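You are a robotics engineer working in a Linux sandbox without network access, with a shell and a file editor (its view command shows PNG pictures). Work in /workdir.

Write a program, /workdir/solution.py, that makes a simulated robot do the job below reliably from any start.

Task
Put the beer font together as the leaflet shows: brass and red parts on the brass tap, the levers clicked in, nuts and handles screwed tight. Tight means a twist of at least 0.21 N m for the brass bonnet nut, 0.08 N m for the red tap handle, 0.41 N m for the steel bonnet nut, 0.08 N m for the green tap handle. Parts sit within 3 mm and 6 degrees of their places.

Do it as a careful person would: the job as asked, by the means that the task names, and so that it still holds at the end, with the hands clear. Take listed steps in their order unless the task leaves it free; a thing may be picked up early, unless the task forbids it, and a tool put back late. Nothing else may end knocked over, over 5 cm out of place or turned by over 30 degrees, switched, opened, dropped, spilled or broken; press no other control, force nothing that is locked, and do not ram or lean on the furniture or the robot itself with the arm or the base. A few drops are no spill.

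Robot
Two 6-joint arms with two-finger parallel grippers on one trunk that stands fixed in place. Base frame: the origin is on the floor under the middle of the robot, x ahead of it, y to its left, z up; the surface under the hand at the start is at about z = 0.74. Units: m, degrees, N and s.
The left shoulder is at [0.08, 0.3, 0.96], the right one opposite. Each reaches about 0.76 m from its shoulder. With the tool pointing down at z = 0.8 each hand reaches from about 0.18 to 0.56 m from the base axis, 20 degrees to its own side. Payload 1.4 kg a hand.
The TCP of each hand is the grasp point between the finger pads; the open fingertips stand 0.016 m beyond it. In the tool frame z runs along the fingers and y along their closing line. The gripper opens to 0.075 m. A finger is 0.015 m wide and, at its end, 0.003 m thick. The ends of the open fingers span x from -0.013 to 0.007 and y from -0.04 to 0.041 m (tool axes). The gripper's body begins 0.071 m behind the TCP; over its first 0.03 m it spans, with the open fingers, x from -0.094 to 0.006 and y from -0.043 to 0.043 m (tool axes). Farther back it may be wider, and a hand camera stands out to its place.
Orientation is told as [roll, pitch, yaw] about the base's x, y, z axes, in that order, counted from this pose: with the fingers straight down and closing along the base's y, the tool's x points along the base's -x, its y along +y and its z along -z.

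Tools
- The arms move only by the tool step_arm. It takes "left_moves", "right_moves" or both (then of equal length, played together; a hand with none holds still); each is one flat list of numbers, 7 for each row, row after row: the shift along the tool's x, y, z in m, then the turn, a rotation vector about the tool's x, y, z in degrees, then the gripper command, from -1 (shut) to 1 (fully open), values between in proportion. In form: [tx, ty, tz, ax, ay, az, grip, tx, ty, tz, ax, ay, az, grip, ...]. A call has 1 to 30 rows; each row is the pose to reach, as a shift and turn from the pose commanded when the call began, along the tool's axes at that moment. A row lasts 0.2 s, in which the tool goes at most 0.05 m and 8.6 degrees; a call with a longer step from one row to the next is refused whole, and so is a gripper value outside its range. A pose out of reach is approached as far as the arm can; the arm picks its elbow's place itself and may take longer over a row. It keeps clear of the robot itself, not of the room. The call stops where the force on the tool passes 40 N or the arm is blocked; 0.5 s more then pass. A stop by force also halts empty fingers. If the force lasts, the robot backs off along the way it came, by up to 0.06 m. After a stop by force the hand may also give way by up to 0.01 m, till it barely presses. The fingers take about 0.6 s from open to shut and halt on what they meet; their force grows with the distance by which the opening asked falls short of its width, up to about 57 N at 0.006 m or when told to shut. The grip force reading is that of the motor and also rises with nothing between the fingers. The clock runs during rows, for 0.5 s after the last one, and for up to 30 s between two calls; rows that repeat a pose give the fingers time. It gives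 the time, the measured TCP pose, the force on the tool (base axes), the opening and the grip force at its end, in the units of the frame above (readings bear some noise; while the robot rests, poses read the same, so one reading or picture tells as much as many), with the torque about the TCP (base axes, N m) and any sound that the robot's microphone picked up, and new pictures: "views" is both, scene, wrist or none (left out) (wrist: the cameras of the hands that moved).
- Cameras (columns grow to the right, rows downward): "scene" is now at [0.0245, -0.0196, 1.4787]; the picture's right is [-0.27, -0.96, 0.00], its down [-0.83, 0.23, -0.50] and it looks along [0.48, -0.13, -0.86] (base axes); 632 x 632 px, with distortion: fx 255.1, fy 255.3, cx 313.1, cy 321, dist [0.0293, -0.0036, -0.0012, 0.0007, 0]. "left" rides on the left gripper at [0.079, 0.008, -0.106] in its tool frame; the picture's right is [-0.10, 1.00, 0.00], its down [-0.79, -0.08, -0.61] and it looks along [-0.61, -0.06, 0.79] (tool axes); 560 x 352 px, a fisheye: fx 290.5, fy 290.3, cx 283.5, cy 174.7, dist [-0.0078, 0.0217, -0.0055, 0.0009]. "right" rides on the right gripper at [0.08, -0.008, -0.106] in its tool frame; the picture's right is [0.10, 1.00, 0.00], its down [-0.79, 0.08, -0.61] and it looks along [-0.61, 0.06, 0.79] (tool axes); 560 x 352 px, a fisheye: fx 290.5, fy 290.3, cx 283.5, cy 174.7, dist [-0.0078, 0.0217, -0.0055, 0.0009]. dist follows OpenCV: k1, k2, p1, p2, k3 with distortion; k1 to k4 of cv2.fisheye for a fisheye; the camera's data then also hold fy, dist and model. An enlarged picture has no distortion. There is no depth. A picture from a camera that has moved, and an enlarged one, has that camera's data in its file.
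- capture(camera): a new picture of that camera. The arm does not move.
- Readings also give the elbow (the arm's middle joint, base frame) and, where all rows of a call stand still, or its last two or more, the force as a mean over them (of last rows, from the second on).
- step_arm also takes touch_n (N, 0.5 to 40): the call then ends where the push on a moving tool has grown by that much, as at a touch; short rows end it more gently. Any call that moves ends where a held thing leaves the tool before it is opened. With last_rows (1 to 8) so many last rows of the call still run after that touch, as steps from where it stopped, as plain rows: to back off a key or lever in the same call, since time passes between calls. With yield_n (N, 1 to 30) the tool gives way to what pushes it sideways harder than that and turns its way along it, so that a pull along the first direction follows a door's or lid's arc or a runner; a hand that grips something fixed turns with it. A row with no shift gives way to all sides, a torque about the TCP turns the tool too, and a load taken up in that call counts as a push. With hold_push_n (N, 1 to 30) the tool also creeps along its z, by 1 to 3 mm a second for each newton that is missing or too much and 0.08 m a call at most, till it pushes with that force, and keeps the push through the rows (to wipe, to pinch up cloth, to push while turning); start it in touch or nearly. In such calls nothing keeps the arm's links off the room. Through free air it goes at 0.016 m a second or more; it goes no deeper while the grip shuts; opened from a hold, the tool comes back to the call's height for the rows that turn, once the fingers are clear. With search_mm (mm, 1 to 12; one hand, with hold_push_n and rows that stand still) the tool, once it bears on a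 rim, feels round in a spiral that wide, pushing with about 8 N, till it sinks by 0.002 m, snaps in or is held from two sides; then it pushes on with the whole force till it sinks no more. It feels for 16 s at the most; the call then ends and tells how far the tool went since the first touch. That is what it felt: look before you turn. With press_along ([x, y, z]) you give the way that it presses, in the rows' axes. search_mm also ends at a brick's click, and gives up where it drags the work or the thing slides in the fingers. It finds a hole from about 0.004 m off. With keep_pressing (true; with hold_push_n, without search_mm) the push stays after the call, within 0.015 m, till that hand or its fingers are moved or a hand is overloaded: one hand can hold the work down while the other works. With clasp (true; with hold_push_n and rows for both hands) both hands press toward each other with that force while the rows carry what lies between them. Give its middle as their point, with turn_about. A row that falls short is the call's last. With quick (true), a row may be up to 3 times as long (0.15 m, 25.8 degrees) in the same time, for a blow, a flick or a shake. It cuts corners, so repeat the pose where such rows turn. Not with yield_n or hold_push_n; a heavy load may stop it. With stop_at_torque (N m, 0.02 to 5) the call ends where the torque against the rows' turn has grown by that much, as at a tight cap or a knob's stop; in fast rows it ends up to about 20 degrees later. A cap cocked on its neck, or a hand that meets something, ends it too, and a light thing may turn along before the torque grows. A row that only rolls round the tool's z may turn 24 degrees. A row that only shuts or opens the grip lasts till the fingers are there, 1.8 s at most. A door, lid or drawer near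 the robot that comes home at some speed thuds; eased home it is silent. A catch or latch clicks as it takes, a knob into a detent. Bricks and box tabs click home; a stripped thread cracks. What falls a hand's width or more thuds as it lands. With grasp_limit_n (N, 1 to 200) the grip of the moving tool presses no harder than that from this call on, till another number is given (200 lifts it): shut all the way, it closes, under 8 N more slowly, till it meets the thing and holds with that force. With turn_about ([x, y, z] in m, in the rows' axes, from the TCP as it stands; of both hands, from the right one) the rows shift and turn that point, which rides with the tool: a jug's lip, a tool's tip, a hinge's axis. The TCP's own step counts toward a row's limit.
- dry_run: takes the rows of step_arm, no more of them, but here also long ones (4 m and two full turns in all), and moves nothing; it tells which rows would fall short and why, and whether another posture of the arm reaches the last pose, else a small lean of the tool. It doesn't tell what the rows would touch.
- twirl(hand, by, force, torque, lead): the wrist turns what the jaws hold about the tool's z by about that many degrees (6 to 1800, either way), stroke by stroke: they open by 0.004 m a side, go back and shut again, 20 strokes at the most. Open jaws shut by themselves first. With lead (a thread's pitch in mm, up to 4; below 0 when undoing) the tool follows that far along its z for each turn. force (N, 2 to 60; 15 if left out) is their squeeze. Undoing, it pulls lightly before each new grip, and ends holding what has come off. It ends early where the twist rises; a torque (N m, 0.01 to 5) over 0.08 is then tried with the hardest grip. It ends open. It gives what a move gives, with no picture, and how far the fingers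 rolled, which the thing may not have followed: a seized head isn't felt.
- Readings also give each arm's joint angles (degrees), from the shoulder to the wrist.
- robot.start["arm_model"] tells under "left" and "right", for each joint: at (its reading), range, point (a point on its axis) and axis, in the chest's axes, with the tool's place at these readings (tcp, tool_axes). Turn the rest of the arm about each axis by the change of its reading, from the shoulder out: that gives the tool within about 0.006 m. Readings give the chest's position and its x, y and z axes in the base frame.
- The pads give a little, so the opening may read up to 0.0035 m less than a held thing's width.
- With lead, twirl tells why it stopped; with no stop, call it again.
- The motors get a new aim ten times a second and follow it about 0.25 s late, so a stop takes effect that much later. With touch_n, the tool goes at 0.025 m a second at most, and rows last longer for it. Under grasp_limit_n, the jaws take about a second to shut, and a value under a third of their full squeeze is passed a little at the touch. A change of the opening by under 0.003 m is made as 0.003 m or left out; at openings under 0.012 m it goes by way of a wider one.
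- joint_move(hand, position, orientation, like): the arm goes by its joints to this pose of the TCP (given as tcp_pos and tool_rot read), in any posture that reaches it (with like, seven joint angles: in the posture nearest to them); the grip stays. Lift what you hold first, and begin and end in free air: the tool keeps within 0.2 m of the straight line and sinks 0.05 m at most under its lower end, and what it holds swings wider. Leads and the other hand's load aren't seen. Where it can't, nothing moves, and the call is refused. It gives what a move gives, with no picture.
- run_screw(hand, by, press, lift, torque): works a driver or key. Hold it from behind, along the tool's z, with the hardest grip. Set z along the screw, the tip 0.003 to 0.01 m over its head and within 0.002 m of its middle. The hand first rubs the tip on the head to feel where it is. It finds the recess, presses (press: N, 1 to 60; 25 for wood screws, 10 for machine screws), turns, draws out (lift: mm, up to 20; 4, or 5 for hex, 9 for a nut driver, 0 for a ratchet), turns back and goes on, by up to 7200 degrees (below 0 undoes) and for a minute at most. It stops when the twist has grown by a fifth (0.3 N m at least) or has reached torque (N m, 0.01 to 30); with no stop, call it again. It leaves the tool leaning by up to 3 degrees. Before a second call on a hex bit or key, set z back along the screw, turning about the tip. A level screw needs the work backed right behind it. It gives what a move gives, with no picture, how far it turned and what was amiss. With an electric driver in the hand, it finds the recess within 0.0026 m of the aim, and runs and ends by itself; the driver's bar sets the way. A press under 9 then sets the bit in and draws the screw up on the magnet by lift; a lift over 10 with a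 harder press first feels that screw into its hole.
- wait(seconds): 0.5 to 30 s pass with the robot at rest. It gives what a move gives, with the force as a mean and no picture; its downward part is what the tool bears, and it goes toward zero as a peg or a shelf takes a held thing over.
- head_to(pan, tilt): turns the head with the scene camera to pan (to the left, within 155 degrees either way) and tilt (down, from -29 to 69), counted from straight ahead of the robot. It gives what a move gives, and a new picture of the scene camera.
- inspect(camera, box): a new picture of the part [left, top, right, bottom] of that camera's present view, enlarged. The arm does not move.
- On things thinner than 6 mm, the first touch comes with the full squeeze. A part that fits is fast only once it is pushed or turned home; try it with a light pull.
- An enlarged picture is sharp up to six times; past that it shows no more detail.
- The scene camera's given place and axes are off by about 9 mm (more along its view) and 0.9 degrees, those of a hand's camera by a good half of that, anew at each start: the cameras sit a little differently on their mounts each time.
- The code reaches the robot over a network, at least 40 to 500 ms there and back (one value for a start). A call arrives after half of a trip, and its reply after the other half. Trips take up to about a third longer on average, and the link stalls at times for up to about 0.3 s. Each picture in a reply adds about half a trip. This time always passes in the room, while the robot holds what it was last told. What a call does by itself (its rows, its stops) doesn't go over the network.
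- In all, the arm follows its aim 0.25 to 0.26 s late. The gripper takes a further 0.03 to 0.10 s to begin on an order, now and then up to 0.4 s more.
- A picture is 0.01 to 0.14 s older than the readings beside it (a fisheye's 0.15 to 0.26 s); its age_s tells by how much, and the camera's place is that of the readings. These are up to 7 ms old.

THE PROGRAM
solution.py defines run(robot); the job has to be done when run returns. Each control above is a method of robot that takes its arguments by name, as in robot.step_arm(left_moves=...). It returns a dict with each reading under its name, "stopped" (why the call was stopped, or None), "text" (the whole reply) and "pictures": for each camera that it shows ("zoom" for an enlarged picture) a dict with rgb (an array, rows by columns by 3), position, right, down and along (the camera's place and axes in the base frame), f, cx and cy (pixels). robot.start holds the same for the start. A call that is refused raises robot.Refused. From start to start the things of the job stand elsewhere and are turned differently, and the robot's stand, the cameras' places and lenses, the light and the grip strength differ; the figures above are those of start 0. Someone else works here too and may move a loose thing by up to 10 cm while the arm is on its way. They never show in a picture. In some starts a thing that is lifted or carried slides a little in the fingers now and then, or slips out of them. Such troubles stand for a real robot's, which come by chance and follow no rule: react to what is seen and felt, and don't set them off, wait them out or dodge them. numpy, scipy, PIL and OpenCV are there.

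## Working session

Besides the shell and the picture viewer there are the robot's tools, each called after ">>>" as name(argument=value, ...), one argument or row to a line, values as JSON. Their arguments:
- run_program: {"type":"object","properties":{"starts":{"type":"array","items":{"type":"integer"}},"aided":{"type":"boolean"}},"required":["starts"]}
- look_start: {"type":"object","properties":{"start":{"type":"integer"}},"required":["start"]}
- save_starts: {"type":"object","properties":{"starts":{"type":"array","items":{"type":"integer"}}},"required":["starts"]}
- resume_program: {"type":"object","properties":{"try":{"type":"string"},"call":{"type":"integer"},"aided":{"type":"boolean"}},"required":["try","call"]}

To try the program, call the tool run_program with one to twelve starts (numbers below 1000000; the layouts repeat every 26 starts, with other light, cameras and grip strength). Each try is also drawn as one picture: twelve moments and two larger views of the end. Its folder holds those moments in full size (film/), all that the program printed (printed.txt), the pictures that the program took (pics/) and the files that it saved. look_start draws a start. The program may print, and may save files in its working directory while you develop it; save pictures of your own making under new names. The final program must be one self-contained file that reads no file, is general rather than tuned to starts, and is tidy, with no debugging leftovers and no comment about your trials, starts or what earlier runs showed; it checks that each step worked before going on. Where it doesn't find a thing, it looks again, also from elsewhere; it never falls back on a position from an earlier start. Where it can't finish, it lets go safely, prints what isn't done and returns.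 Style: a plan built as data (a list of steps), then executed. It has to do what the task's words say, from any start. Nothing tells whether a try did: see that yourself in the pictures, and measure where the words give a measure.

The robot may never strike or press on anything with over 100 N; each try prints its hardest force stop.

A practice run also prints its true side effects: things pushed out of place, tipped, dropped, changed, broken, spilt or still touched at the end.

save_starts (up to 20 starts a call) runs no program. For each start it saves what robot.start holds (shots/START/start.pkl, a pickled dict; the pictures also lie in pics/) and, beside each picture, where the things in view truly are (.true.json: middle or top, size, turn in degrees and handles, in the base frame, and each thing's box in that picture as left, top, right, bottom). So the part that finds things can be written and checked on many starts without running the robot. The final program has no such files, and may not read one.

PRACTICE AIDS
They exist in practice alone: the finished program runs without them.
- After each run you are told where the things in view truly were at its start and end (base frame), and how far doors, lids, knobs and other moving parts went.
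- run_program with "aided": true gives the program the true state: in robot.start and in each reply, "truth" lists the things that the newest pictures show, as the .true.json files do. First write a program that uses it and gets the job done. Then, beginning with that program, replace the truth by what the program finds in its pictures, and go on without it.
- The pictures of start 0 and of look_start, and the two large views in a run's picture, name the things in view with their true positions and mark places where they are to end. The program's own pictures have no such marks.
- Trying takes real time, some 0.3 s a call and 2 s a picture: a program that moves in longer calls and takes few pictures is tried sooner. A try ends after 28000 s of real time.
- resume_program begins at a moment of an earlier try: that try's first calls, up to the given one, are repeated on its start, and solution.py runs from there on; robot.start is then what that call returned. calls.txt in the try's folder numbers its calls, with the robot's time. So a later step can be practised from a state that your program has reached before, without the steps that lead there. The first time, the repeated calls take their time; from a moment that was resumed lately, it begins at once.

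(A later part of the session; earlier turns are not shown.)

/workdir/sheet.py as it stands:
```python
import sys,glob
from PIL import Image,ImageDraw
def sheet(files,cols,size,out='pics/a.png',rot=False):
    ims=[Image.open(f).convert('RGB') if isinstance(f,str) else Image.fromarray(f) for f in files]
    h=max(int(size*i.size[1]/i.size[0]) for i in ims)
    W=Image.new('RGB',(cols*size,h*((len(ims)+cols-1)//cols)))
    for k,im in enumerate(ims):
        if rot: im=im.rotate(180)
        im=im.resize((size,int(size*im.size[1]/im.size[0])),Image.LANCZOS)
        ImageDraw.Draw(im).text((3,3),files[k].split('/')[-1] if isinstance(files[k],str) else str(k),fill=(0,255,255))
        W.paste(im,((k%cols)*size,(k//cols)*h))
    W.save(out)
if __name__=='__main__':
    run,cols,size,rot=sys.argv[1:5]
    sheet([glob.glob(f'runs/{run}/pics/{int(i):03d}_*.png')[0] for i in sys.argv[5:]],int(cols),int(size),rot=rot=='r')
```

View /workdir/pics/a.png

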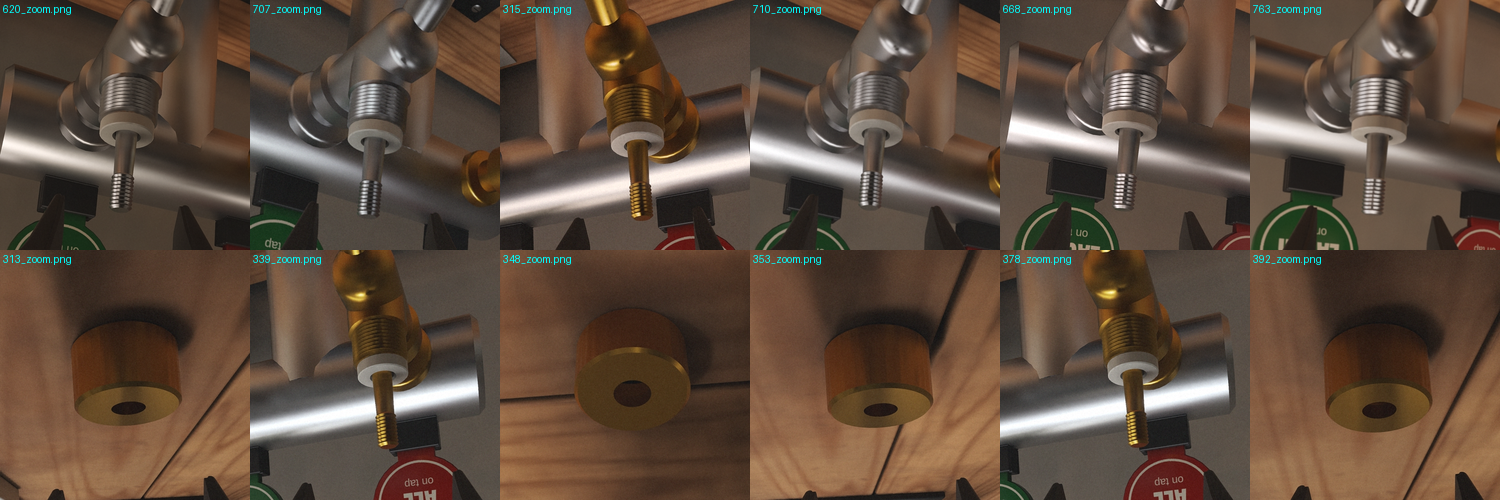

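>>> run_program(
  starts=[156,157,158,159,160,161],
)

```text
start 156: the program ran to its end; ended at 1788 s after 868 calls; force stops 0; side effects: none; picture: runs/069_start156/film.png
truly, at the start (base frame, m): white bearing ring middle [0.328, 0.184, 0.767], turned 79.0 degrees; brass collar middle [0.313, 0.025, 0.745], turned 40.0 degrees; red beer badge middle [0.432, 0.171, 0.797], turned -86.0 degrees; white bearing ring middle [0.42, -0.368, 0.767], turned 93.0 degrees; steel collar middle [0.272, -0.469, 0.745], turned -36.0 degrees; green beer badge middle [0.509, -0.449, 0.797], turned -93.0 degrees; brass tap lever middle [0.538, 0.062, 0.746], turned 10.0 degrees; brass bonnet nut middle [0.346, 0.3, 0.749], turned -43.0 degrees; red tap handle middle [0.535, 0.22, 0.752], turned 13.0 degrees; steel tap lever middle [0.326, -0.475, 0.746], turned -112.0 degrees; steel bonnet nut middle [0.305, -0.027, 0.749], turned -13.0 degrees; green tap handle middle [0.355, -0.199, 0.752], turned -176.0 degrees; steel parts holder middle [0.42, -0.373, 0.757], turned -87.0 degrees; red badge holder middle [0.43, 0.2, 0.755], turned -86.0 degrees; brass parts holder middle [0.327, 0.179, 0.757], turned -101.0 degrees; green badge holder middle [0.511, -0.419, 0.755], turned -93.0 degrees
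truly, at the end (base frame, m): white bearing ring middle [0.479, -0.028, 0.978], turned 68.0 degrees; brass collar middle [0.478, -0.028, 0.991], turned 10.0 degrees; red beer badge middle [0.562, -0.028, 1.017], turned -90.0 degrees; steel collar middle [0.478, -0.152, 0.991], turned 103.0 degrees; green beer badge middle [0.562, -0.152, 1.017], turned -91.0 degrees; brass tap lever middle [0.478, -0.028, 0.985], turned 164.0 degrees; brass bonnet nut middle [0.478, -0.028, 0.977], turned -16.0 degrees; red tap handle middle [0.478, -0.028, 1.044], turned 132.0 degrees; steel tap lever middle [0.478, -0.152, 0.985], turned 173.0 degrees; steel bonnet nut middle [0.478, -0.152, 0.977], turned 5.0 degrees; green tap handle middle [0.478, -0.152, 1.044], turned 170.0 degrees; folded teal t-shirt middle [0.207, 0.601, 0.79], turned -90.0 degrees; folded teal t-shirt middle [0.206, 0.596, 0.77], turned -89.0 degrees; brush strip middle [0.294, -0.712, 0.826], turned -90.0 degrees; folded teal t-shirt middle [0.211, 0.602, 0.75], turned -91.0 degrees; brush strip middle [0.294, -0.764, 0.826], turned -90.0 degrees
The brass nut stood a twist of 0.60 N m.
The red handle stood a twist of 0.33 N m.
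The steel nut stood a twist of 0.76 N m.
The green handle stood a twist of 0.34 N m.
The beer font is put together.

start 157: the program ran to its end; ended at 2130 s after 1013 calls; force stops 0; side effects: none; picture: runs/069_start157/film.png
truly, at the start (base frame, m): white bearing ring middle [0.39, 0.185, 0.767], turned 90.0 degrees; brass collar middle [0.409, 0.293, 0.745], turned 42.0 degrees; red beer badge middle [0.612, 0.101, 0.797], turned -109.0 degrees; white bearing ring middle [0.449, -0.424, 0.767], turned 88.0 degrees; steel collar middle [0.341, -0.492, 0.745], turned 50.0 degrees; green beer badge middle [0.537, -0.492, 0.797], turned -96.0 degrees; brass tap lever middle [0.337, 0.189, 0.746], turned 100.0 degrees; brass bonnet nut middle [0.356, 0.042, 0.749], turned 167.0 degrees; red tap handle middle [0.569, 0.267, 0.752], turned -168.0 degrees; steel tap lever middle [0.338, -0.343, 0.746], turned -163.0 degrees; steel bonnet nut middle [0.491, -0.308, 0.749], turned 99.0 degrees; green tap handle middle [0.445, -0.274, 0.752], turned 99.0 degrees; brass parts holder middle [0.39, 0.18, 0.757], turned -90.0 degrees; steel parts holder middle [0.449, -0.429, 0.757], turned -92.0 degrees; green badge holder middle [0.54, -0.462, 0.755], turned -96.0 degrees; leaflet middle [0.674, -0.435, 0.888], turned -90.0 degrees
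truly, at the end (base frame, m): white bearing ring middle [0.528, -0.028, 0.978], turned 108.0 degrees; brass collar middle [0.528, -0.028, 0.991], turned 82.0 degrees; red beer badge middle [0.612, -0.028, 1.017], turned -90.0 degrees; white bearing ring middle [0.527, -0.152, 0.978], turned -167.0 degrees; steel collar middle [0.528, -0.152, 0.991], turned 151.0 degrees; green beer badge middle [0.612, -0.152, 1.017], turned -90.0 degrees; brass tap lever middle [0.528, -0.028, 0.985], turned 94.0 degrees; brass bonnet nut middle [0.528, -0.028, 0.977], turned 150.0 degrees; red tap handle middle [0.528, -0.028, 1.044], turned 101.0 degrees; steel tap lever middle [0.528, -0.152, 0.985], turned 135.0 degrees; steel bonnet nut middle [0.528, -0.152, 0.977], turned -15.0 degrees; green tap handle middle [0.528, -0.152, 1.044], turned -142.0 degrees; folded teal t-shirt middle [0.257, 0.601, 0.79], turned -90.0 degrees; folded teal t-shirt middle [0.256, 0.596, 0.77], turned -89.0 degrees; folded teal t-shirt middle [0.261, 0.602, 0.75], turned -91.0 degrees; brush strip middle [0.344, -0.712, 0.826], turned -90.0 degrees
The brass nut stood a twist of 0.44 N m.
The red handle stood a twist of 0.32 N m.
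The steel nut stood a twist of 0.59 N m.
The green handle stood a twist of 0.36 N m.
The beer font is put together.

start 158: the program ran to its end; ended at 2188 s after 969 calls; force stops 0; side effects: none; picture: runs/069_start158/film.png
truly, at the start (base frame, m): white bearing ring middle [0.396, 0.168, 0.767], turned 100.0 degrees; brass collar middle [0.348, -0.034, 0.745], turned 83.0 degrees; red beer badge middle [0.528, 0.065, 0.797], turned -64.0 degrees; white bearing ring middle [0.364, -0.397, 0.767], turned 80.0 degrees; steel collar middle [0.425, -0.572, 0.745], turned -14.0 degrees; green beer badge middle [0.502, -0.485, 0.797], turned -91.0 degrees; brass tap lever middle [0.361, -0.084, 0.746], turned 170.0 degrees; brass bonnet nut middle [0.559, 0.269, 0.749], turned 152.0 degrees; red tap handle middle [0.595, 0.209, 0.752], turned -174.0 degrees; steel tap lever middle [0.392, -0.025, 0.746], turned -158.0 degrees; steel bonnet nut middle [0.569, -0.314, 0.749], turned -27.0 degrees; green tap handle middle [0.322, -0.201, 0.751], turned 145.0 degrees; steel parts holder middle [0.363, -0.402, 0.757], turned -100.0 degrees; brass parts holder middle [0.396, 0.163, 0.757], turned -80.0 degrees; green badge holder middle [0.502, -0.455, 0.755], turned -91.0 degrees; red badge holder middle [0.515, 0.092, 0.755], turned -64.0 degrees
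truly, at the end (base frame, m): white bearing ring middle [0.527, -0.078, 0.978], turned 128.0 degrees; brass collar middle [0.528, -0.078, 0.991], turned 120.0 degrees; red beer badge middle [0.612, -0.078, 1.017], turned -90.0 degrees; steel collar middle [0.528, -0.202, 0.991], turned 126.0 degrees; green beer badge middle [0.612, -0.202, 1.017], turned -90.0 degrees; brass bonnet nut middle [0.528, -0.078, 0.977], turned 127.0 degrees; red tap handle middle [0.528, -0.078, 1.044], turned 100.0 degrees; steel tap lever middle [0.528, -0.202, 0.985], turned 124.0 degrees; steel bonnet nut middle [0.528, -0.202, 0.977], turned -49.0 degrees; green tap handle middle [0.528, -0.202, 1.044], turned -169.0 degrees; folded teal t-shirt middle [0.257, 0.551, 0.79], turned -90.0 degrees; folded teal t-shirt middle [0.256, 0.546, 0.77], turned -89.0 degrees; folded teal t-shirt middle [0.261, 0.552, 0.75], turned -91.0 degrees; brush strip middle [0.344, -0.762, 0.826], turned -90.0 degrees; steel parts holder middle [0.363, -0.402, 0.757], turned -100.0 degrees; green badge holder middle [0.502, -0.455, 0.755], turned -91.0 degrees
The brass nut stood a twist of 0.47 N m.
fit the brass collar: it is not where it was seen
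The red handle stood a twist of 0.28 N m.
fit the steel lever: the arm did not get there: stopped in row 9 (right hand): the held thing left the tool; the commanded pose is now the measured one
The steel nut stood a twist of 0.71 N m.
The green handle stood a twist of 0.41 N m.
The beer font is put together.

start 159: the program ran to its end; ended at 1899 s after 915 calls; force stops 0; side effects: none; picture: runs/069_start159/film.png
truly, at the start (base frame, m): white bearing ring middle [0.366, 0.318, 0.767], turned 86.0 degrees; brass collar middle [0.527, 0.213, 0.745], turned -56.0 degrees; red beer badge middle [0.509, 0.31, 0.797], turned -75.0 degrees; white bearing ring middle [0.405, -0.282, 0.767], turned 97.0 degrees; steel collar middle [0.565, -0.226, 0.745], turned 109.0 degrees; green beer badge middle [0.526, -0.39, 0.797], turned -68.0 degrees; brass tap lever middle [0.574, 0.292, 0.746], turned -158.0 degrees; brass bonnet nut middle [0.407, 0.18, 0.749], turned 121.0 degrees; red tap handle middle [0.473, 0.176, 0.752], turned -68.0 degrees; steel tap lever middle [0.33, -0.193, 0.746], turned -61.0 degrees; steel bonnet nut middle [0.364, 0.115, 0.749], turned -164.0 degrees; green tap handle middle [0.438, -0.194, 0.752], turned 56.0 degrees; steel parts holder middle [0.406, -0.287, 0.757], turned -83.0 degrees; brass parts holder middle [0.365, 0.313, 0.757], turned -94.0 degrees; red badge holder middle [0.501, 0.339, 0.755], turned -75.0 degrees; green badge holder middle [0.515, -0.362, 0.755], turned -68.0 degrees
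truly, at the end (base frame, m): white bearing ring middle [0.528, 0.072, 0.978], turned 154.0 degrees; brass collar middle [0.528, 0.072, 0.991], turned 34.0 degrees; red beer badge middle [0.612, 0.072, 1.017], turned -90.0 degrees; steel collar middle [0.528, -0.052, 0.991], turned 168.0 degrees; green beer badge middle [0.612, -0.052, 1.017], turned -90.0 degrees; brass tap lever middle [0.528, 0.072, 0.985], turned -158.0 degrees; brass bonnet nut middle [0.528, 0.072, 0.977], turned 143.0 degrees; red tap handle middle [0.528, 0.072, 1.044], turned -121.0 degrees; steel tap lever middle [0.528, -0.052, 0.985], turned -167.0 degrees; steel bonnet nut middle [0.528, -0.052, 0.977], turned -138.0 degrees; green tap handle middle [0.528, -0.052, 1.044], turned -104.0 degrees; brush strip middle [0.344, -0.612, 0.826], turned -90.0 degrees; brush strip middle [0.344, -0.664, 0.826], turned -90.0 degrees; brush strip middle [0.344, -0.716, 0.826], turned -90.0 degrees; folded teal t-shirt middle [0.257, 0.701, 0.79], turned -90.0 degrees; folded teal t-shirt middle [0.256, 0.696, 0.77], turned -89.0 degrees
The brass nut stood a twist of 0.42 N m.
The red handle stood a twist of 0.36 N m.
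The steel nut stood a twist of 0.80 N m.
The green handle stood a twist of 0.52 N m.
The beer font is put together.

start 160: the program ran to its end; ended at 1669 s after 846 calls; force stops 0; side effects: none; picture: runs/069_start160/film.png
truly, at the start (base frame, m): white bearing ring middle [0.332, 0.292, 0.767], turned 94.0 degrees; brass collar middle [0.319, 0.408, 0.745], turned -15.0 degrees; red beer badge middle [0.432, 0.254, 0.797], turned -108.0 degrees; white bearing ring middle [0.364, -0.231, 0.767], turned 94.0 degrees; steel collar middle [0.533, -0.268, 0.745], turned -128.0 degrees; green beer badge middle [0.446, -0.258, 0.797], turned -87.0 degrees; brass tap lever middle [0.369, 0.119, 0.749], turned 158.0 degrees; brass bonnet nut middle [0.525, 0.306, 0.749], turned 77.0 degrees; red tap handle middle [0.302, 0.145, 0.752], turned 86.0 degrees; steel tap lever middle [0.326, -0.223, 0.755], turned 149.0 degrees; steel bonnet nut middle [0.302, -0.088, 0.749], turned -1.0 degrees; green tap handle middle [0.286, 0.006, 0.752], turned 143.0 degrees; red badge holder middle [0.442, 0.283, 0.755], turned -108.0 degrees; brass parts holder middle [0.333, 0.287, 0.757], turned -86.0 degrees; steel parts holder middle [0.365, -0.236, 0.757], turned -86.0 degrees; green badge holder middle [0.445, -0.228, 0.755], turned -87.0 degrees
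truly, at the end (base frame, m): brass collar middle [0.478, 0.072, 0.991], turned 14.0 degrees; red beer badge middle [0.562, 0.072, 1.017], turned -90.0 degrees; white bearing ring middle [0.478, -0.052, 0.978], turned 173.0 degrees; steel collar middle [0.478, -0.052, 0.991], turned -107.0 degrees; green beer badge middle [0.562, -0.052, 1.017], turned -91.0 degrees; brass bonnet nut middle [0.478, 0.072, 0.977], turned 118.0 degrees; red tap handle middle [0.478, 0.072, 1.044], turned 146.0 degrees; steel tap lever middle [0.478, -0.052, 0.985], turned 132.0 degrees; steel bonnet nut middle [0.478, -0.052, 0.977], turned -116.0 degrees; green tap handle middle [0.478, -0.052, 1.044], turned -103.0 degrees; brush strip middle [0.294, -0.612, 0.826], turned -90.0 degrees; brush strip middle [0.294, -0.664, 0.826], turned -90.0 degrees; brush strip middle [0.294, -0.716, 0.826], turned -90.0 degrees; folded teal t-shirt middle [0.207, 0.701, 0.79], turned -90.0 degrees; folded teal t-shirt middle [0.206, 0.696, 0.77], turned -89.0 degrees; brush strip middle [0.294, -0.768, 0.826], turned -90.0 degrees
The brass nut stood a twist of 0.56 N m.
The red handle stood a twist of 0.40 N m.
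The steel nut stood a twist of 0.72 N m.
The green handle stood a twist of 0.52 N m.
The beer font is put together.

start 161: the program ran to its end; ended at 2369 s after 1058 calls; force stops 0; side effects: none; picture: runs/069_start161/film.png
truly, at the start (base frame, m): white bearing ring middle [0.41, 0.139, 0.767], turned 87.0 degrees; brass collar middle [0.522, 0.079, 0.745], turned -65.0 degrees; red beer badge middle [0.633, 0.131, 0.797], turned -55.0 degrees; white bearing ring middle [0.399, -0.421, 0.767], turned 91.0 degrees; steel collar middle [0.485, -0.497, 0.745], turned -80.0 degrees; green beer badge middle [0.574, -0.533, 0.797], turned -111.0 degrees; brass tap lever middle [0.363, -0.046, 0.745], turned 113.0 degrees; brass bonnet nut middle [0.446, -0.153, 0.749], turned -88.0 degrees; red tap handle middle [0.631, -0.001, 0.756], turned 21.0 degrees; steel tap lever middle [0.378, -0.32, 0.746], turned 178.0 degrees; steel bonnet nut middle [0.39, -0.114, 0.749], turned -136.0 degrees; green tap handle middle [0.458, -0.087, 0.765], turned 120.0 degrees; steel parts holder middle [0.4, -0.426, 0.757], turned -89.0 degrees; brass parts holder middle [0.41, 0.134, 0.757], turned -93.0 degrees; folded teal t-shirt middle [0.307, 0.551, 0.79], turned -90.0 degrees; folded teal t-shirt middle [0.306, 0.546, 0.77], turned -89.0 degrees
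truly, at the end (base frame, m): white bearing ring middle [0.578, -0.078, 0.978], turned 116.0 degrees; brass collar middle [0.578, -0.078, 0.991], turned -77.0 degrees; red beer badge middle [0.662, -0.078, 1.017], turned -91.0 degrees; steel collar middle [0.578, -0.202, 0.991], turned 38.0 degrees; green beer badge middle [0.662, -0.202, 1.017], turned -91.0 degrees; brass tap lever middle [0.578, -0.078, 0.985], turned 154.0 degrees; brass bonnet nut middle [0.578, -0.078, 0.977], turned -125.0 degrees; red tap handle middle [0.578, -0.078, 1.044], turned 53.0 degrees; steel tap lever middle [0.578, -0.202, 0.985], turned 135.0 degrees; steel bonnet nut middle [0.578, -0.202, 0.977], turned -170.0 degrees; green tap handle middle [0.578, -0.202, 1.044], turned -178.0 degrees; folded teal t-shirt middle [0.307, 0.551, 0.79], turned -90.0 degrees; folded teal t-shirt middle [0.306, 0.546, 0.77], turned -89.0 degrees; folded teal t-shirt middle [0.311, 0.552, 0.75], turned -91.0 degrees; brush strip middle [0.394, -0.762, 0.826], turned -90.0 degrees; steel parts holder middle [0.398, -0.425, 0.757], turned -89.0 degrees
The brass nut stood a twist of 0.56 N m.
fit the red handle: there is no free way
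fit the red handle: there is no free way
The red handle stood a twist of 0.30 N m.
The steel nut stood a twist of 0.66 N m.
The green handle stood a twist of 0.33 N m.
The beer font is put together.
```

```bash
cd /workdir; cmp solution.py final_v3.py && echo identical; grep -n "^import\|^from" solution.py; grep -n -i "trial\|debug\|todo\|earlier run\|start [0-9]\|layout\|truth\|aided\|pickle\|imwrite\|\.save\|np\.load\|os\.\|sleep" solution.py; grep -n "print(" solution.py; sed -n 1,30p solution.py; sed -n 2372,2438p solution.py
```

```text
identical
7:import contextlib
8:import itertools
9:from dataclasses import dataclass
11:import cv2
12:import numpy as np
13:from scipy import ndimage
14:from scipy.optimize import least_squares
15:from scipy.spatial import ConvexHull
16:from scipy.spatial.distance import cdist
17:from scipy.spatial.transform import Rotation
2325:        print(f'The {part} stood a twist of {max(twists):.2f} N m.')
2395:                print(f'{describe(action, *arguments)}: {trouble}')
2398:                print('Not done: ' + '; '.join(describe(*step) for step in plan[done:]))
2400:        print('The beer font is put together.')
"""Assemble a two-tap beer font with two arms.

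The robot maps the bench with its head camera, calibrates both arms against that map, and then works
through PLAN. Lengths are in metres and angles in radians unless a name says otherwise. A pose is a
4 x 4 matrix in the base frame.
"""
import contextlib
import itertools
from dataclasses import dataclass

import cv2
import numpy as np
from scipy import ndimage
from scipy.optimize import least_squares
from scipy.spatial import ConvexHull
from scipy.spatial.distance import cdist
from scipy.spatial.transform import Rotation

MM = 0.001
DEG = np.pi / 180
TABLE = 0.74
UP = np.array([0.0, 0.0, 1.0])
TOOL_DOWN = np.diag([-1.0, 1.0, -1.0])
FULL_GAP = 0.075


class Trouble(Exception):
    """A step did not work out."""


    def recover(self, giving_up):
        """Get ready for another attempt: keep a held part once; otherwise put it back, clear the view and look anew."""
        for action in (self.check_hold, self.lift_off):
            if self.hold is not None:
                self.bear(action)
        if self.hold is not None:
            self.hold.troubles += 1
            if self.hold.troubles == 1 and not giving_up:
                return
            self.hold.part.upset = True
            self.bear(self.lay_down, self.hold.way.source)
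        for action in (self.withdraw, self.park, self.park) if self.scene.font is not None else ():
            for hand in self.hands:
                self.bear(action, hand)
        if self.calibrated and not giving_up:
            self.bear(self.scene.survey, self.head)

    def execute(self, plan):
        for done, (action, *arguments) in enumerate(plan):
            for self.attempt in range(ATTEMPTS):
                trouble = self.bear(getattr(self, action), *arguments)
                if trouble is None:
                    break
                print(f'{describe(action, *arguments)}: {trouble}')
                self.recover(self.attempt == ATTEMPTS - 1)
            else:
                print('Not done: ' + '; '.join(describe(*step) for step in plan[done:]))
                return
        print('The beer font is put together.')


def resting_height(part):
    """Where a part comes to rest on its tap when it is let go."""
    return FITTINGS[part.kind].release if part.screwed else FITTINGS[part.kind].seat


def wiggle(down, sideways):
    """Forces that push down while they circle twice."""
    angles = np.linspace(0, 4 * np.pi, 9)
    circles = np.c_[sideways * np.cos(angles), sideways * np.sin(angles), np.full(9, -down)]
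    return [(0, 0, -down), *circles, (0, 0, -down)]


def describe(action, *part):
    return f'{action} the {Part(*part)}' if part else action


TAP_STEPS = [
    ('fit', 'lever'),
    ('fit', 'ring'),
    ('fit', 'nut'),
    ('screw', 'nut'),
    ('fit', 'collar'),
    ('fit', 'handle'),
    ('screw', 'handle'),
]
PLAN = [
    ('prepare',),
    ('fit', 'badge', 'brass'),
    ('fit', 'badge', 'steel'),
    *[(action, kind, tap) for tap in ('brass', 'steel') for action, kind in TAP_STEPS],
    ('finish',),
]


def run(robot):
    Job(robot).execute(PLAN)
```

```bash
cd /workdir && for s in 156 158 159 160 161; do echo $s; ls runs/069_start$s/pics | grep png | sort -n | tr '\n' ' ' | sed 's/_zoom.png//g; s/[0-9]*_\(left\|right\|scene\).png //g' | tr ' ' '\n' | awk -v s=$s '(s==160)?($1>200&&$1<350):(s==161?($1>420&&$1<900):($1>560&&$1<800))' | tr '\n' ' '; echo; done; grep -n "ATTEMPTS =" solution.py; grep -n "no free way" solution.py; sed -n '/    def travel/,/    def spot_on_bench/p' solution.py | head -90
```

```text
156
579 580 585 597 598 601 602 605 606 614 615 622 631 632 635 636 639 640 643 644 647 648 652 653 661 671 672 675 676 679 680 683 684 688 689 698 701 763 764 769 780 781 784 785 789 790 793 794 798 799 
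158
592 593 601 612 613 614 615 616 617 618 619 620 621 627 644 647 658 659 662 663 666 667 670 671 674 675 683 684 690 703 704 707 708 711 712 715 716 720 721 726 738 739 742 743 746 747 750 751 755 756 764 767 
159
566 567 573 585 586 589 590 593 594 603 604 610 621 622 625 626 629 630 634 635 638 639 643 644 651 661 662 666 667 670 671 674 675 678 679 683 684 693 696 797 798 
160
207 208 211 212 215 216 225 226 231 244 245 248 249 252 253 256 257 260 261 266 267 272 281 282 285 286 289 290 293 294 298 299 307 310 
161
445 446 453 463 464 467 468 471 472 475 476 479 480 484 485 494 497 500 516 517 518 519 520 521 522 523 524 525 531 534 554 564 565 568 569 572 573 576 577 580 581 585 586 589 590 594 595 602 605 677 678 683 686 704 717 718 721 722 725 726 734 735 740 748 749 752 753 756 757 760 761 765 766 769 770 774 775 780 789 790 793 794 797 798 801 802 806 807 810 811 814 815 819 820 827 830 
1793:ATTEMPTS = 10
1863:            raise Trouble('there is no free way')
    def travel(self, hand, goal, solids=None, margin=15 * MM):
        """Take a hand, with what it holds, along a free way to a pose."""
        other = self.other(hand)
        solids = self.scene.solids() if solids is None else solids
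        load = self.hold.load if self.busy(hand) else None
        way = hand.route(goal, hand.gap, solids + other.solids(), load, margin)
        if way is None and not self.busy(other) and not self.parked(other):
            way = other.route(PARKED[other.side], other.gap, self.scene.solids() + hand.solids())
            if way is not None:
                unhindered(other.follow(way))
                way = hand.route(goal, hand.gap, solids + other.solids(), load, margin)
        for widening in (20 * MM, 5 * MM):
            if way is None:
                way = hand.route(goal, hand.gap, solids + other.solids(), load, margin / 2, widening)
        if way is None:
            raise Trouble('there is no free way')
        unhindered(hand.follow(way))

    def parked(self, hand):
        return np.linalg.norm((hand.tool - PARKED[hand.side])[:3, 3]) < 40 * MM

    def park(self, *hands):
        for hand in hands:
            if not self.parked(hand):
                self.travel(hand, PARKED[hand.side])

    # ------------------------------------------------------------------ getting to know the bench

    def prepare(self):
        """Find the font, calibrate both arms against the grain of the bench, and find the parts."""
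        scene = self.scene
        if self.head is None:
            for hand in self.hands:
                hand.move(shifted(hand.tool, UP * 0.08), 0.04)
                hand.move(PARKED[hand.side], 0.04)
            self.head = Head(self.link, self.calibration)
        scene.find_font(self.head)
        scene.map_bench(self.head, 1 * MM)
        solids = scene.solids() + [block(scene.font, (-250, -600, 0), (200, 600, 105))]
        for hand in self.hands:
            self.sight_bench_from(hand, calibration_poses(hand, scene, solids + self.other(hand).solids(), 16), solids)
        if not self.calibration.fit(self.head.lens.told):
            self.calibration.sights.clear()
            raise Trouble('the pictures of the hands and of the head disagree')
        self.calibrated = True
        scene.find_font(self.head)
        scene.survey(self.head)

    def sight_bench_from(self, hand, tools, solids, wanted=9):
        """Collect sights of the bench from the first of some poses, the nearest each time, and from more if need be.

        The fingertips are in all of these pictures, and show how the camera sits on the hand.
        """
        waiting, spare, views = list(tools[:wanted]), list(tools[wanted:]), []
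        while waiting:
            tool = waiting.pop(int(np.argmin(abs(hand.joints(np.array(waiting)) - hand.q).sum(1))))
            self.travel(hand, tool, solids, 25 * MM)
            self.link.pause()
            view = hand.look()
            sight = sight_bench(self.scene.bench, view)
            if sight:
                self.calibration.sights.append((hand.side, hand.q, view, *sight))
                view.frame, view.screens = hand.mount, []
                views.append(view)
            elif spare:
                waiting.append(spare.pop(0))
        self.travel(hand, PARKED[hand.side], solids, 25 * MM)
        if len(views) < 6:
            raise Trouble(f'the {hand.side} camera sees too little of the bench')
        tips, _ = fit(views, fingertips(hand.gap), np.eye(4), freedom((4, 4, 5), axes=hand.mount[:3, :3]),
                      blurs=(2.5 * MM, 1 * MM, 0.3 * MM), pull=0.001)
        self.calibration.tips[hand.side] = hand.mount, (inverse(hand.mount) @ tips)[:3, 3]

    # ------------------------------------------------------------------ on the bench

    def overlook(self, spot, distance, slope, without=()):
        """Bring a hand's camera to bear on a spot of the bench. Returns that hand, or None."""
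        self.park(*self.hands)
        for hand in self.hands[::1 if spot[1] > 0 else -1]:
            tool, merit = overlook_pose(hand, spot, self.scene.solids(without) + self.other(hand).solids(),
                                        distance, slope)
            if merit > 0.25:
                hand.open(FULL_GAP)
                self.travel(hand, tool)
                self.link.pause()
                return hand
        return None

    def look_again(self, part):
        """Search the bench with the hands' cameras for a part that the head doesn't find."""
```

```bash
cd /workdir && python3 - <<'E'
from sheet import sheet
import glob
f=lambda r,i: glob.glob(f'runs/*_start{r}/pics/{i:03d}_*.png')[0]
sheet([f(156,652),f(158,720),f(159,643),f(160,266),f(161,774),f(161,484),
       f(161,494),f(161,497),f(161,500),f(161,531),f(161,534),f(161,554)],6,250)
E
sed -n 455,530p runs/069_start161/calls.txt | cut -c1-170 | awk '{printf "%s | ", $0} END {print ""}'
```

```text
455 966.8 s step_arm | 456 968.3 s step_arm | 457 969.6 s wait | 458 971.1 s step_arm | 459 972.8 s step_arm | 460 974.7 s step_arm | 461 983.6 s step_arm | 462 988.3 s step_arm | 463 988.6 s inspect | 464 989.2 s inspect | 465 989.7 s inspect | 466 990.3 s inspect | 467 990.9 s inspect | 468 991.4 s inspect | 469 992.0 s inspect | 470 992.6 s inspect | 471 993.1 s inspect | 472 993.6 s inspect | 473 1024.5 s step_arm | 474 1030.2 s step_arm | 475 1032.5 s step_arm | 476 1033.9 s wait | 477 1034.3 s inspect | 478 1037.2 s step_arm | 479 1038.6 s wait | 480 1039.0 s inspect | 481 1041.9 s step_arm | 482 1043.5 s step_arm | 483 1044.6 s step_arm | 484 1046.5 s step_arm | 485 1048.5 s step_arm | 486 1055.6 s step_arm | 487 1058.3 s step_arm | 488 1060.5 s step_arm | 489 1062.7 s step_arm | 490 1064.1 s step_arm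 | 491 1065.6 s wait | 492 1067.0 s step_arm | 493 1068.7 s step_arm | 494 1071.1 s step_arm | 495 1078.2 s step_arm | 496 1080.3 s step_arm | 497 1082.6 s step_arm | 498 1083.9 s wait | 499 1084.3 s inspect | 500 1087.3 s step_arm | 501 1088.8 s step_arm | 502 1090.7 s step_arm | 503 1092.8 s step_arm | 504 1099.8 s step_arm | 505 1101.1 s step_arm | 506 1103.4 s step_arm | 507 1108.1 s step_arm | 508 1109.5 s wait | 509 1109.9 s inspect | 510 1110.5 s inspect | 511 1114.4 s step_arm | 512 1115.8 s wait | 513 1116.3 s inspect | 514 1116.8 s inspect | 515 1120.7 s step_arm | 516 1122.0 s wait | 517 1122.4 s inspect | 518 1123.0 s inspect | 519 1126.9 s step_arm | 520 1128.4 s wait | 521 1128.7 s inspect | 522 1129.3 s inspect | 523 1132.5 s step_arm | 524 1133.9 s wait | 525 1134.3 s inspect | 526 1134.8 s inspect | 527 1139.7 s step_arm | 528 1141.1 s wait | 529 1141.5 s inspect | 530 1142.1 s inspect | 
```

View /workdir/pics/a.png

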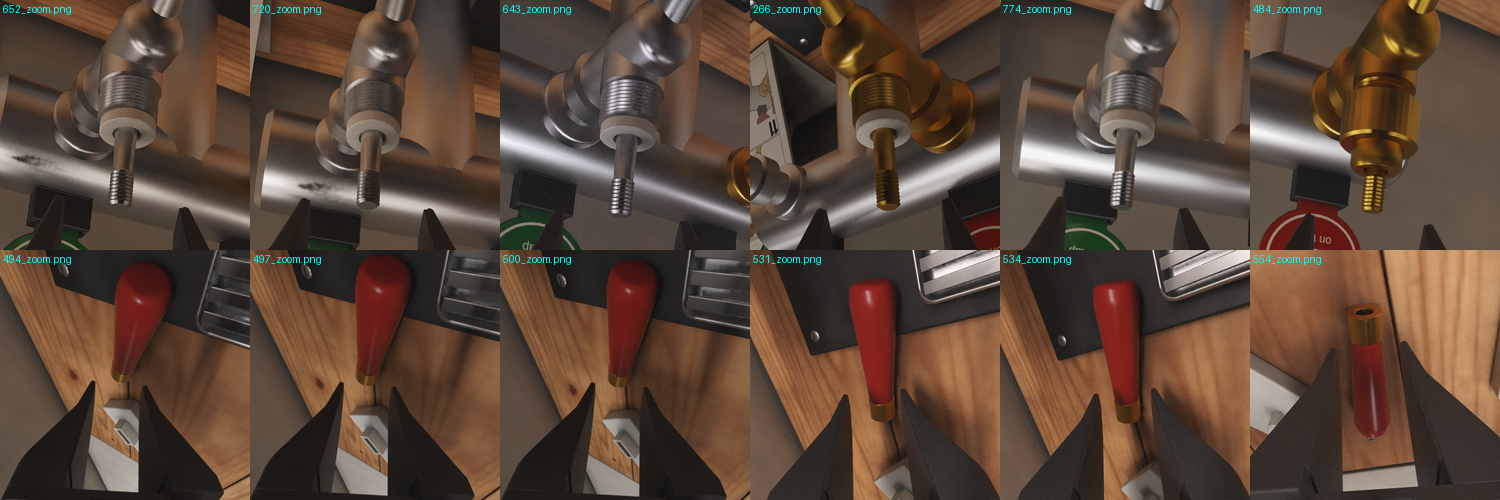

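```bash
cd /workdir && for d in $(ls -d runs/05[0-9]_start17 runs/05[0-9]_start130 2>/dev/null); do echo "== $d"; cut -c1-170 $d/printed.txt | tail -14; done; echo; cat runs/06[5-9]_start1*/printed.txt | grep -c "put together"; grep -l "left the tool" runs/06[5-9]_start1*/printed.txt | wc -l; cat runs/06[5-9]_start1*/printed.txt | grep -c "left the tool"; cat runs/06[5-9]_start1*/printed.txt | grep "stood" | awk '{k=$2" "$3; v=$8; if(!(k in m)||v<m[k])m[k]=v} END{for(k in m)print k,m[k]}'; cmp solution.py runs/069_start161/solution.py && echo "solution.py = tested file"
```

```text
== runs/052_start130
fit the red badge: it is not where it was seen
fit the red badge: it is not where it was seen
fit the red badge: it is not where it was seen
fit the red badge: it is not where it was seen
fit the red badge: it is not where it was seen
fit the red badge: it is not where it was seen
fit the red badge: it is not where it was seen
fit the red badge: it is not where it was seen
fit the red badge: it is not where it was seen
fit the red badge: it is not found
Not done: fit the red badge; fit the green badge; fit the brass lever; fit the brass tap's ring; fit the brass nut; screw the brass nut; fit the brass collar; fit the red
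== runs/053_start130
[104] PRINT fit the red badge: it is not where it was seen
[120] PRINT fit the red badge: it is not where it was seen
[121] PRINT Not done: fit the red badge
== runs/059_start130
[359] PRINT The brass nut stood a twist of 0.46 N m.
[365] PRINT fit the brass collar: it is not where it was seen
[553] PRINT The red handle stood a twist of 0.28 N m.
[749] PRINT The steel nut stood a twist of 0.70 N m.
[909] PRINT The green handle stood a twist of 0.34 N m.
[912] PRINT The beer font is put together.

30
6
7
steel nut 0.59
red handle 0.27
brass nut 0.42
green handle 0.27
solution.py = tested file
```

```bash
cd /workdir && for d in $(ls -d runs/*_start17); do echo "== $d $(wc -l < $d/solution.py)"; cut -c1-200 $d/printed.txt | tail -6; done 2>/dev/null | tail -50
```

```text
== runs/045_start17 2390
fit the steel collar: it is not where it was seen
fit the steel collar: no hand can take it
fit the steel collar: it is not where it was seen
fit the steel collar: no hand can take it
fit the steel collar: it is not where it was seen
Not done: fit the steel collar; fit the green handle; screw the green handle; finish
== runs/046_start17 
== runs/048_start17 2468
[378] PRINT The brass nut stood a twist of 0.50 N m.
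[558] PRINT The red handle stood a twist of 0.30 N m.
[798] PRINT The steel nut stood a twist of 0.67 N m.
[999] PRINT The green handle stood a twist of 0.36 N m.
[1001] PRINT The beer font is put together.
```

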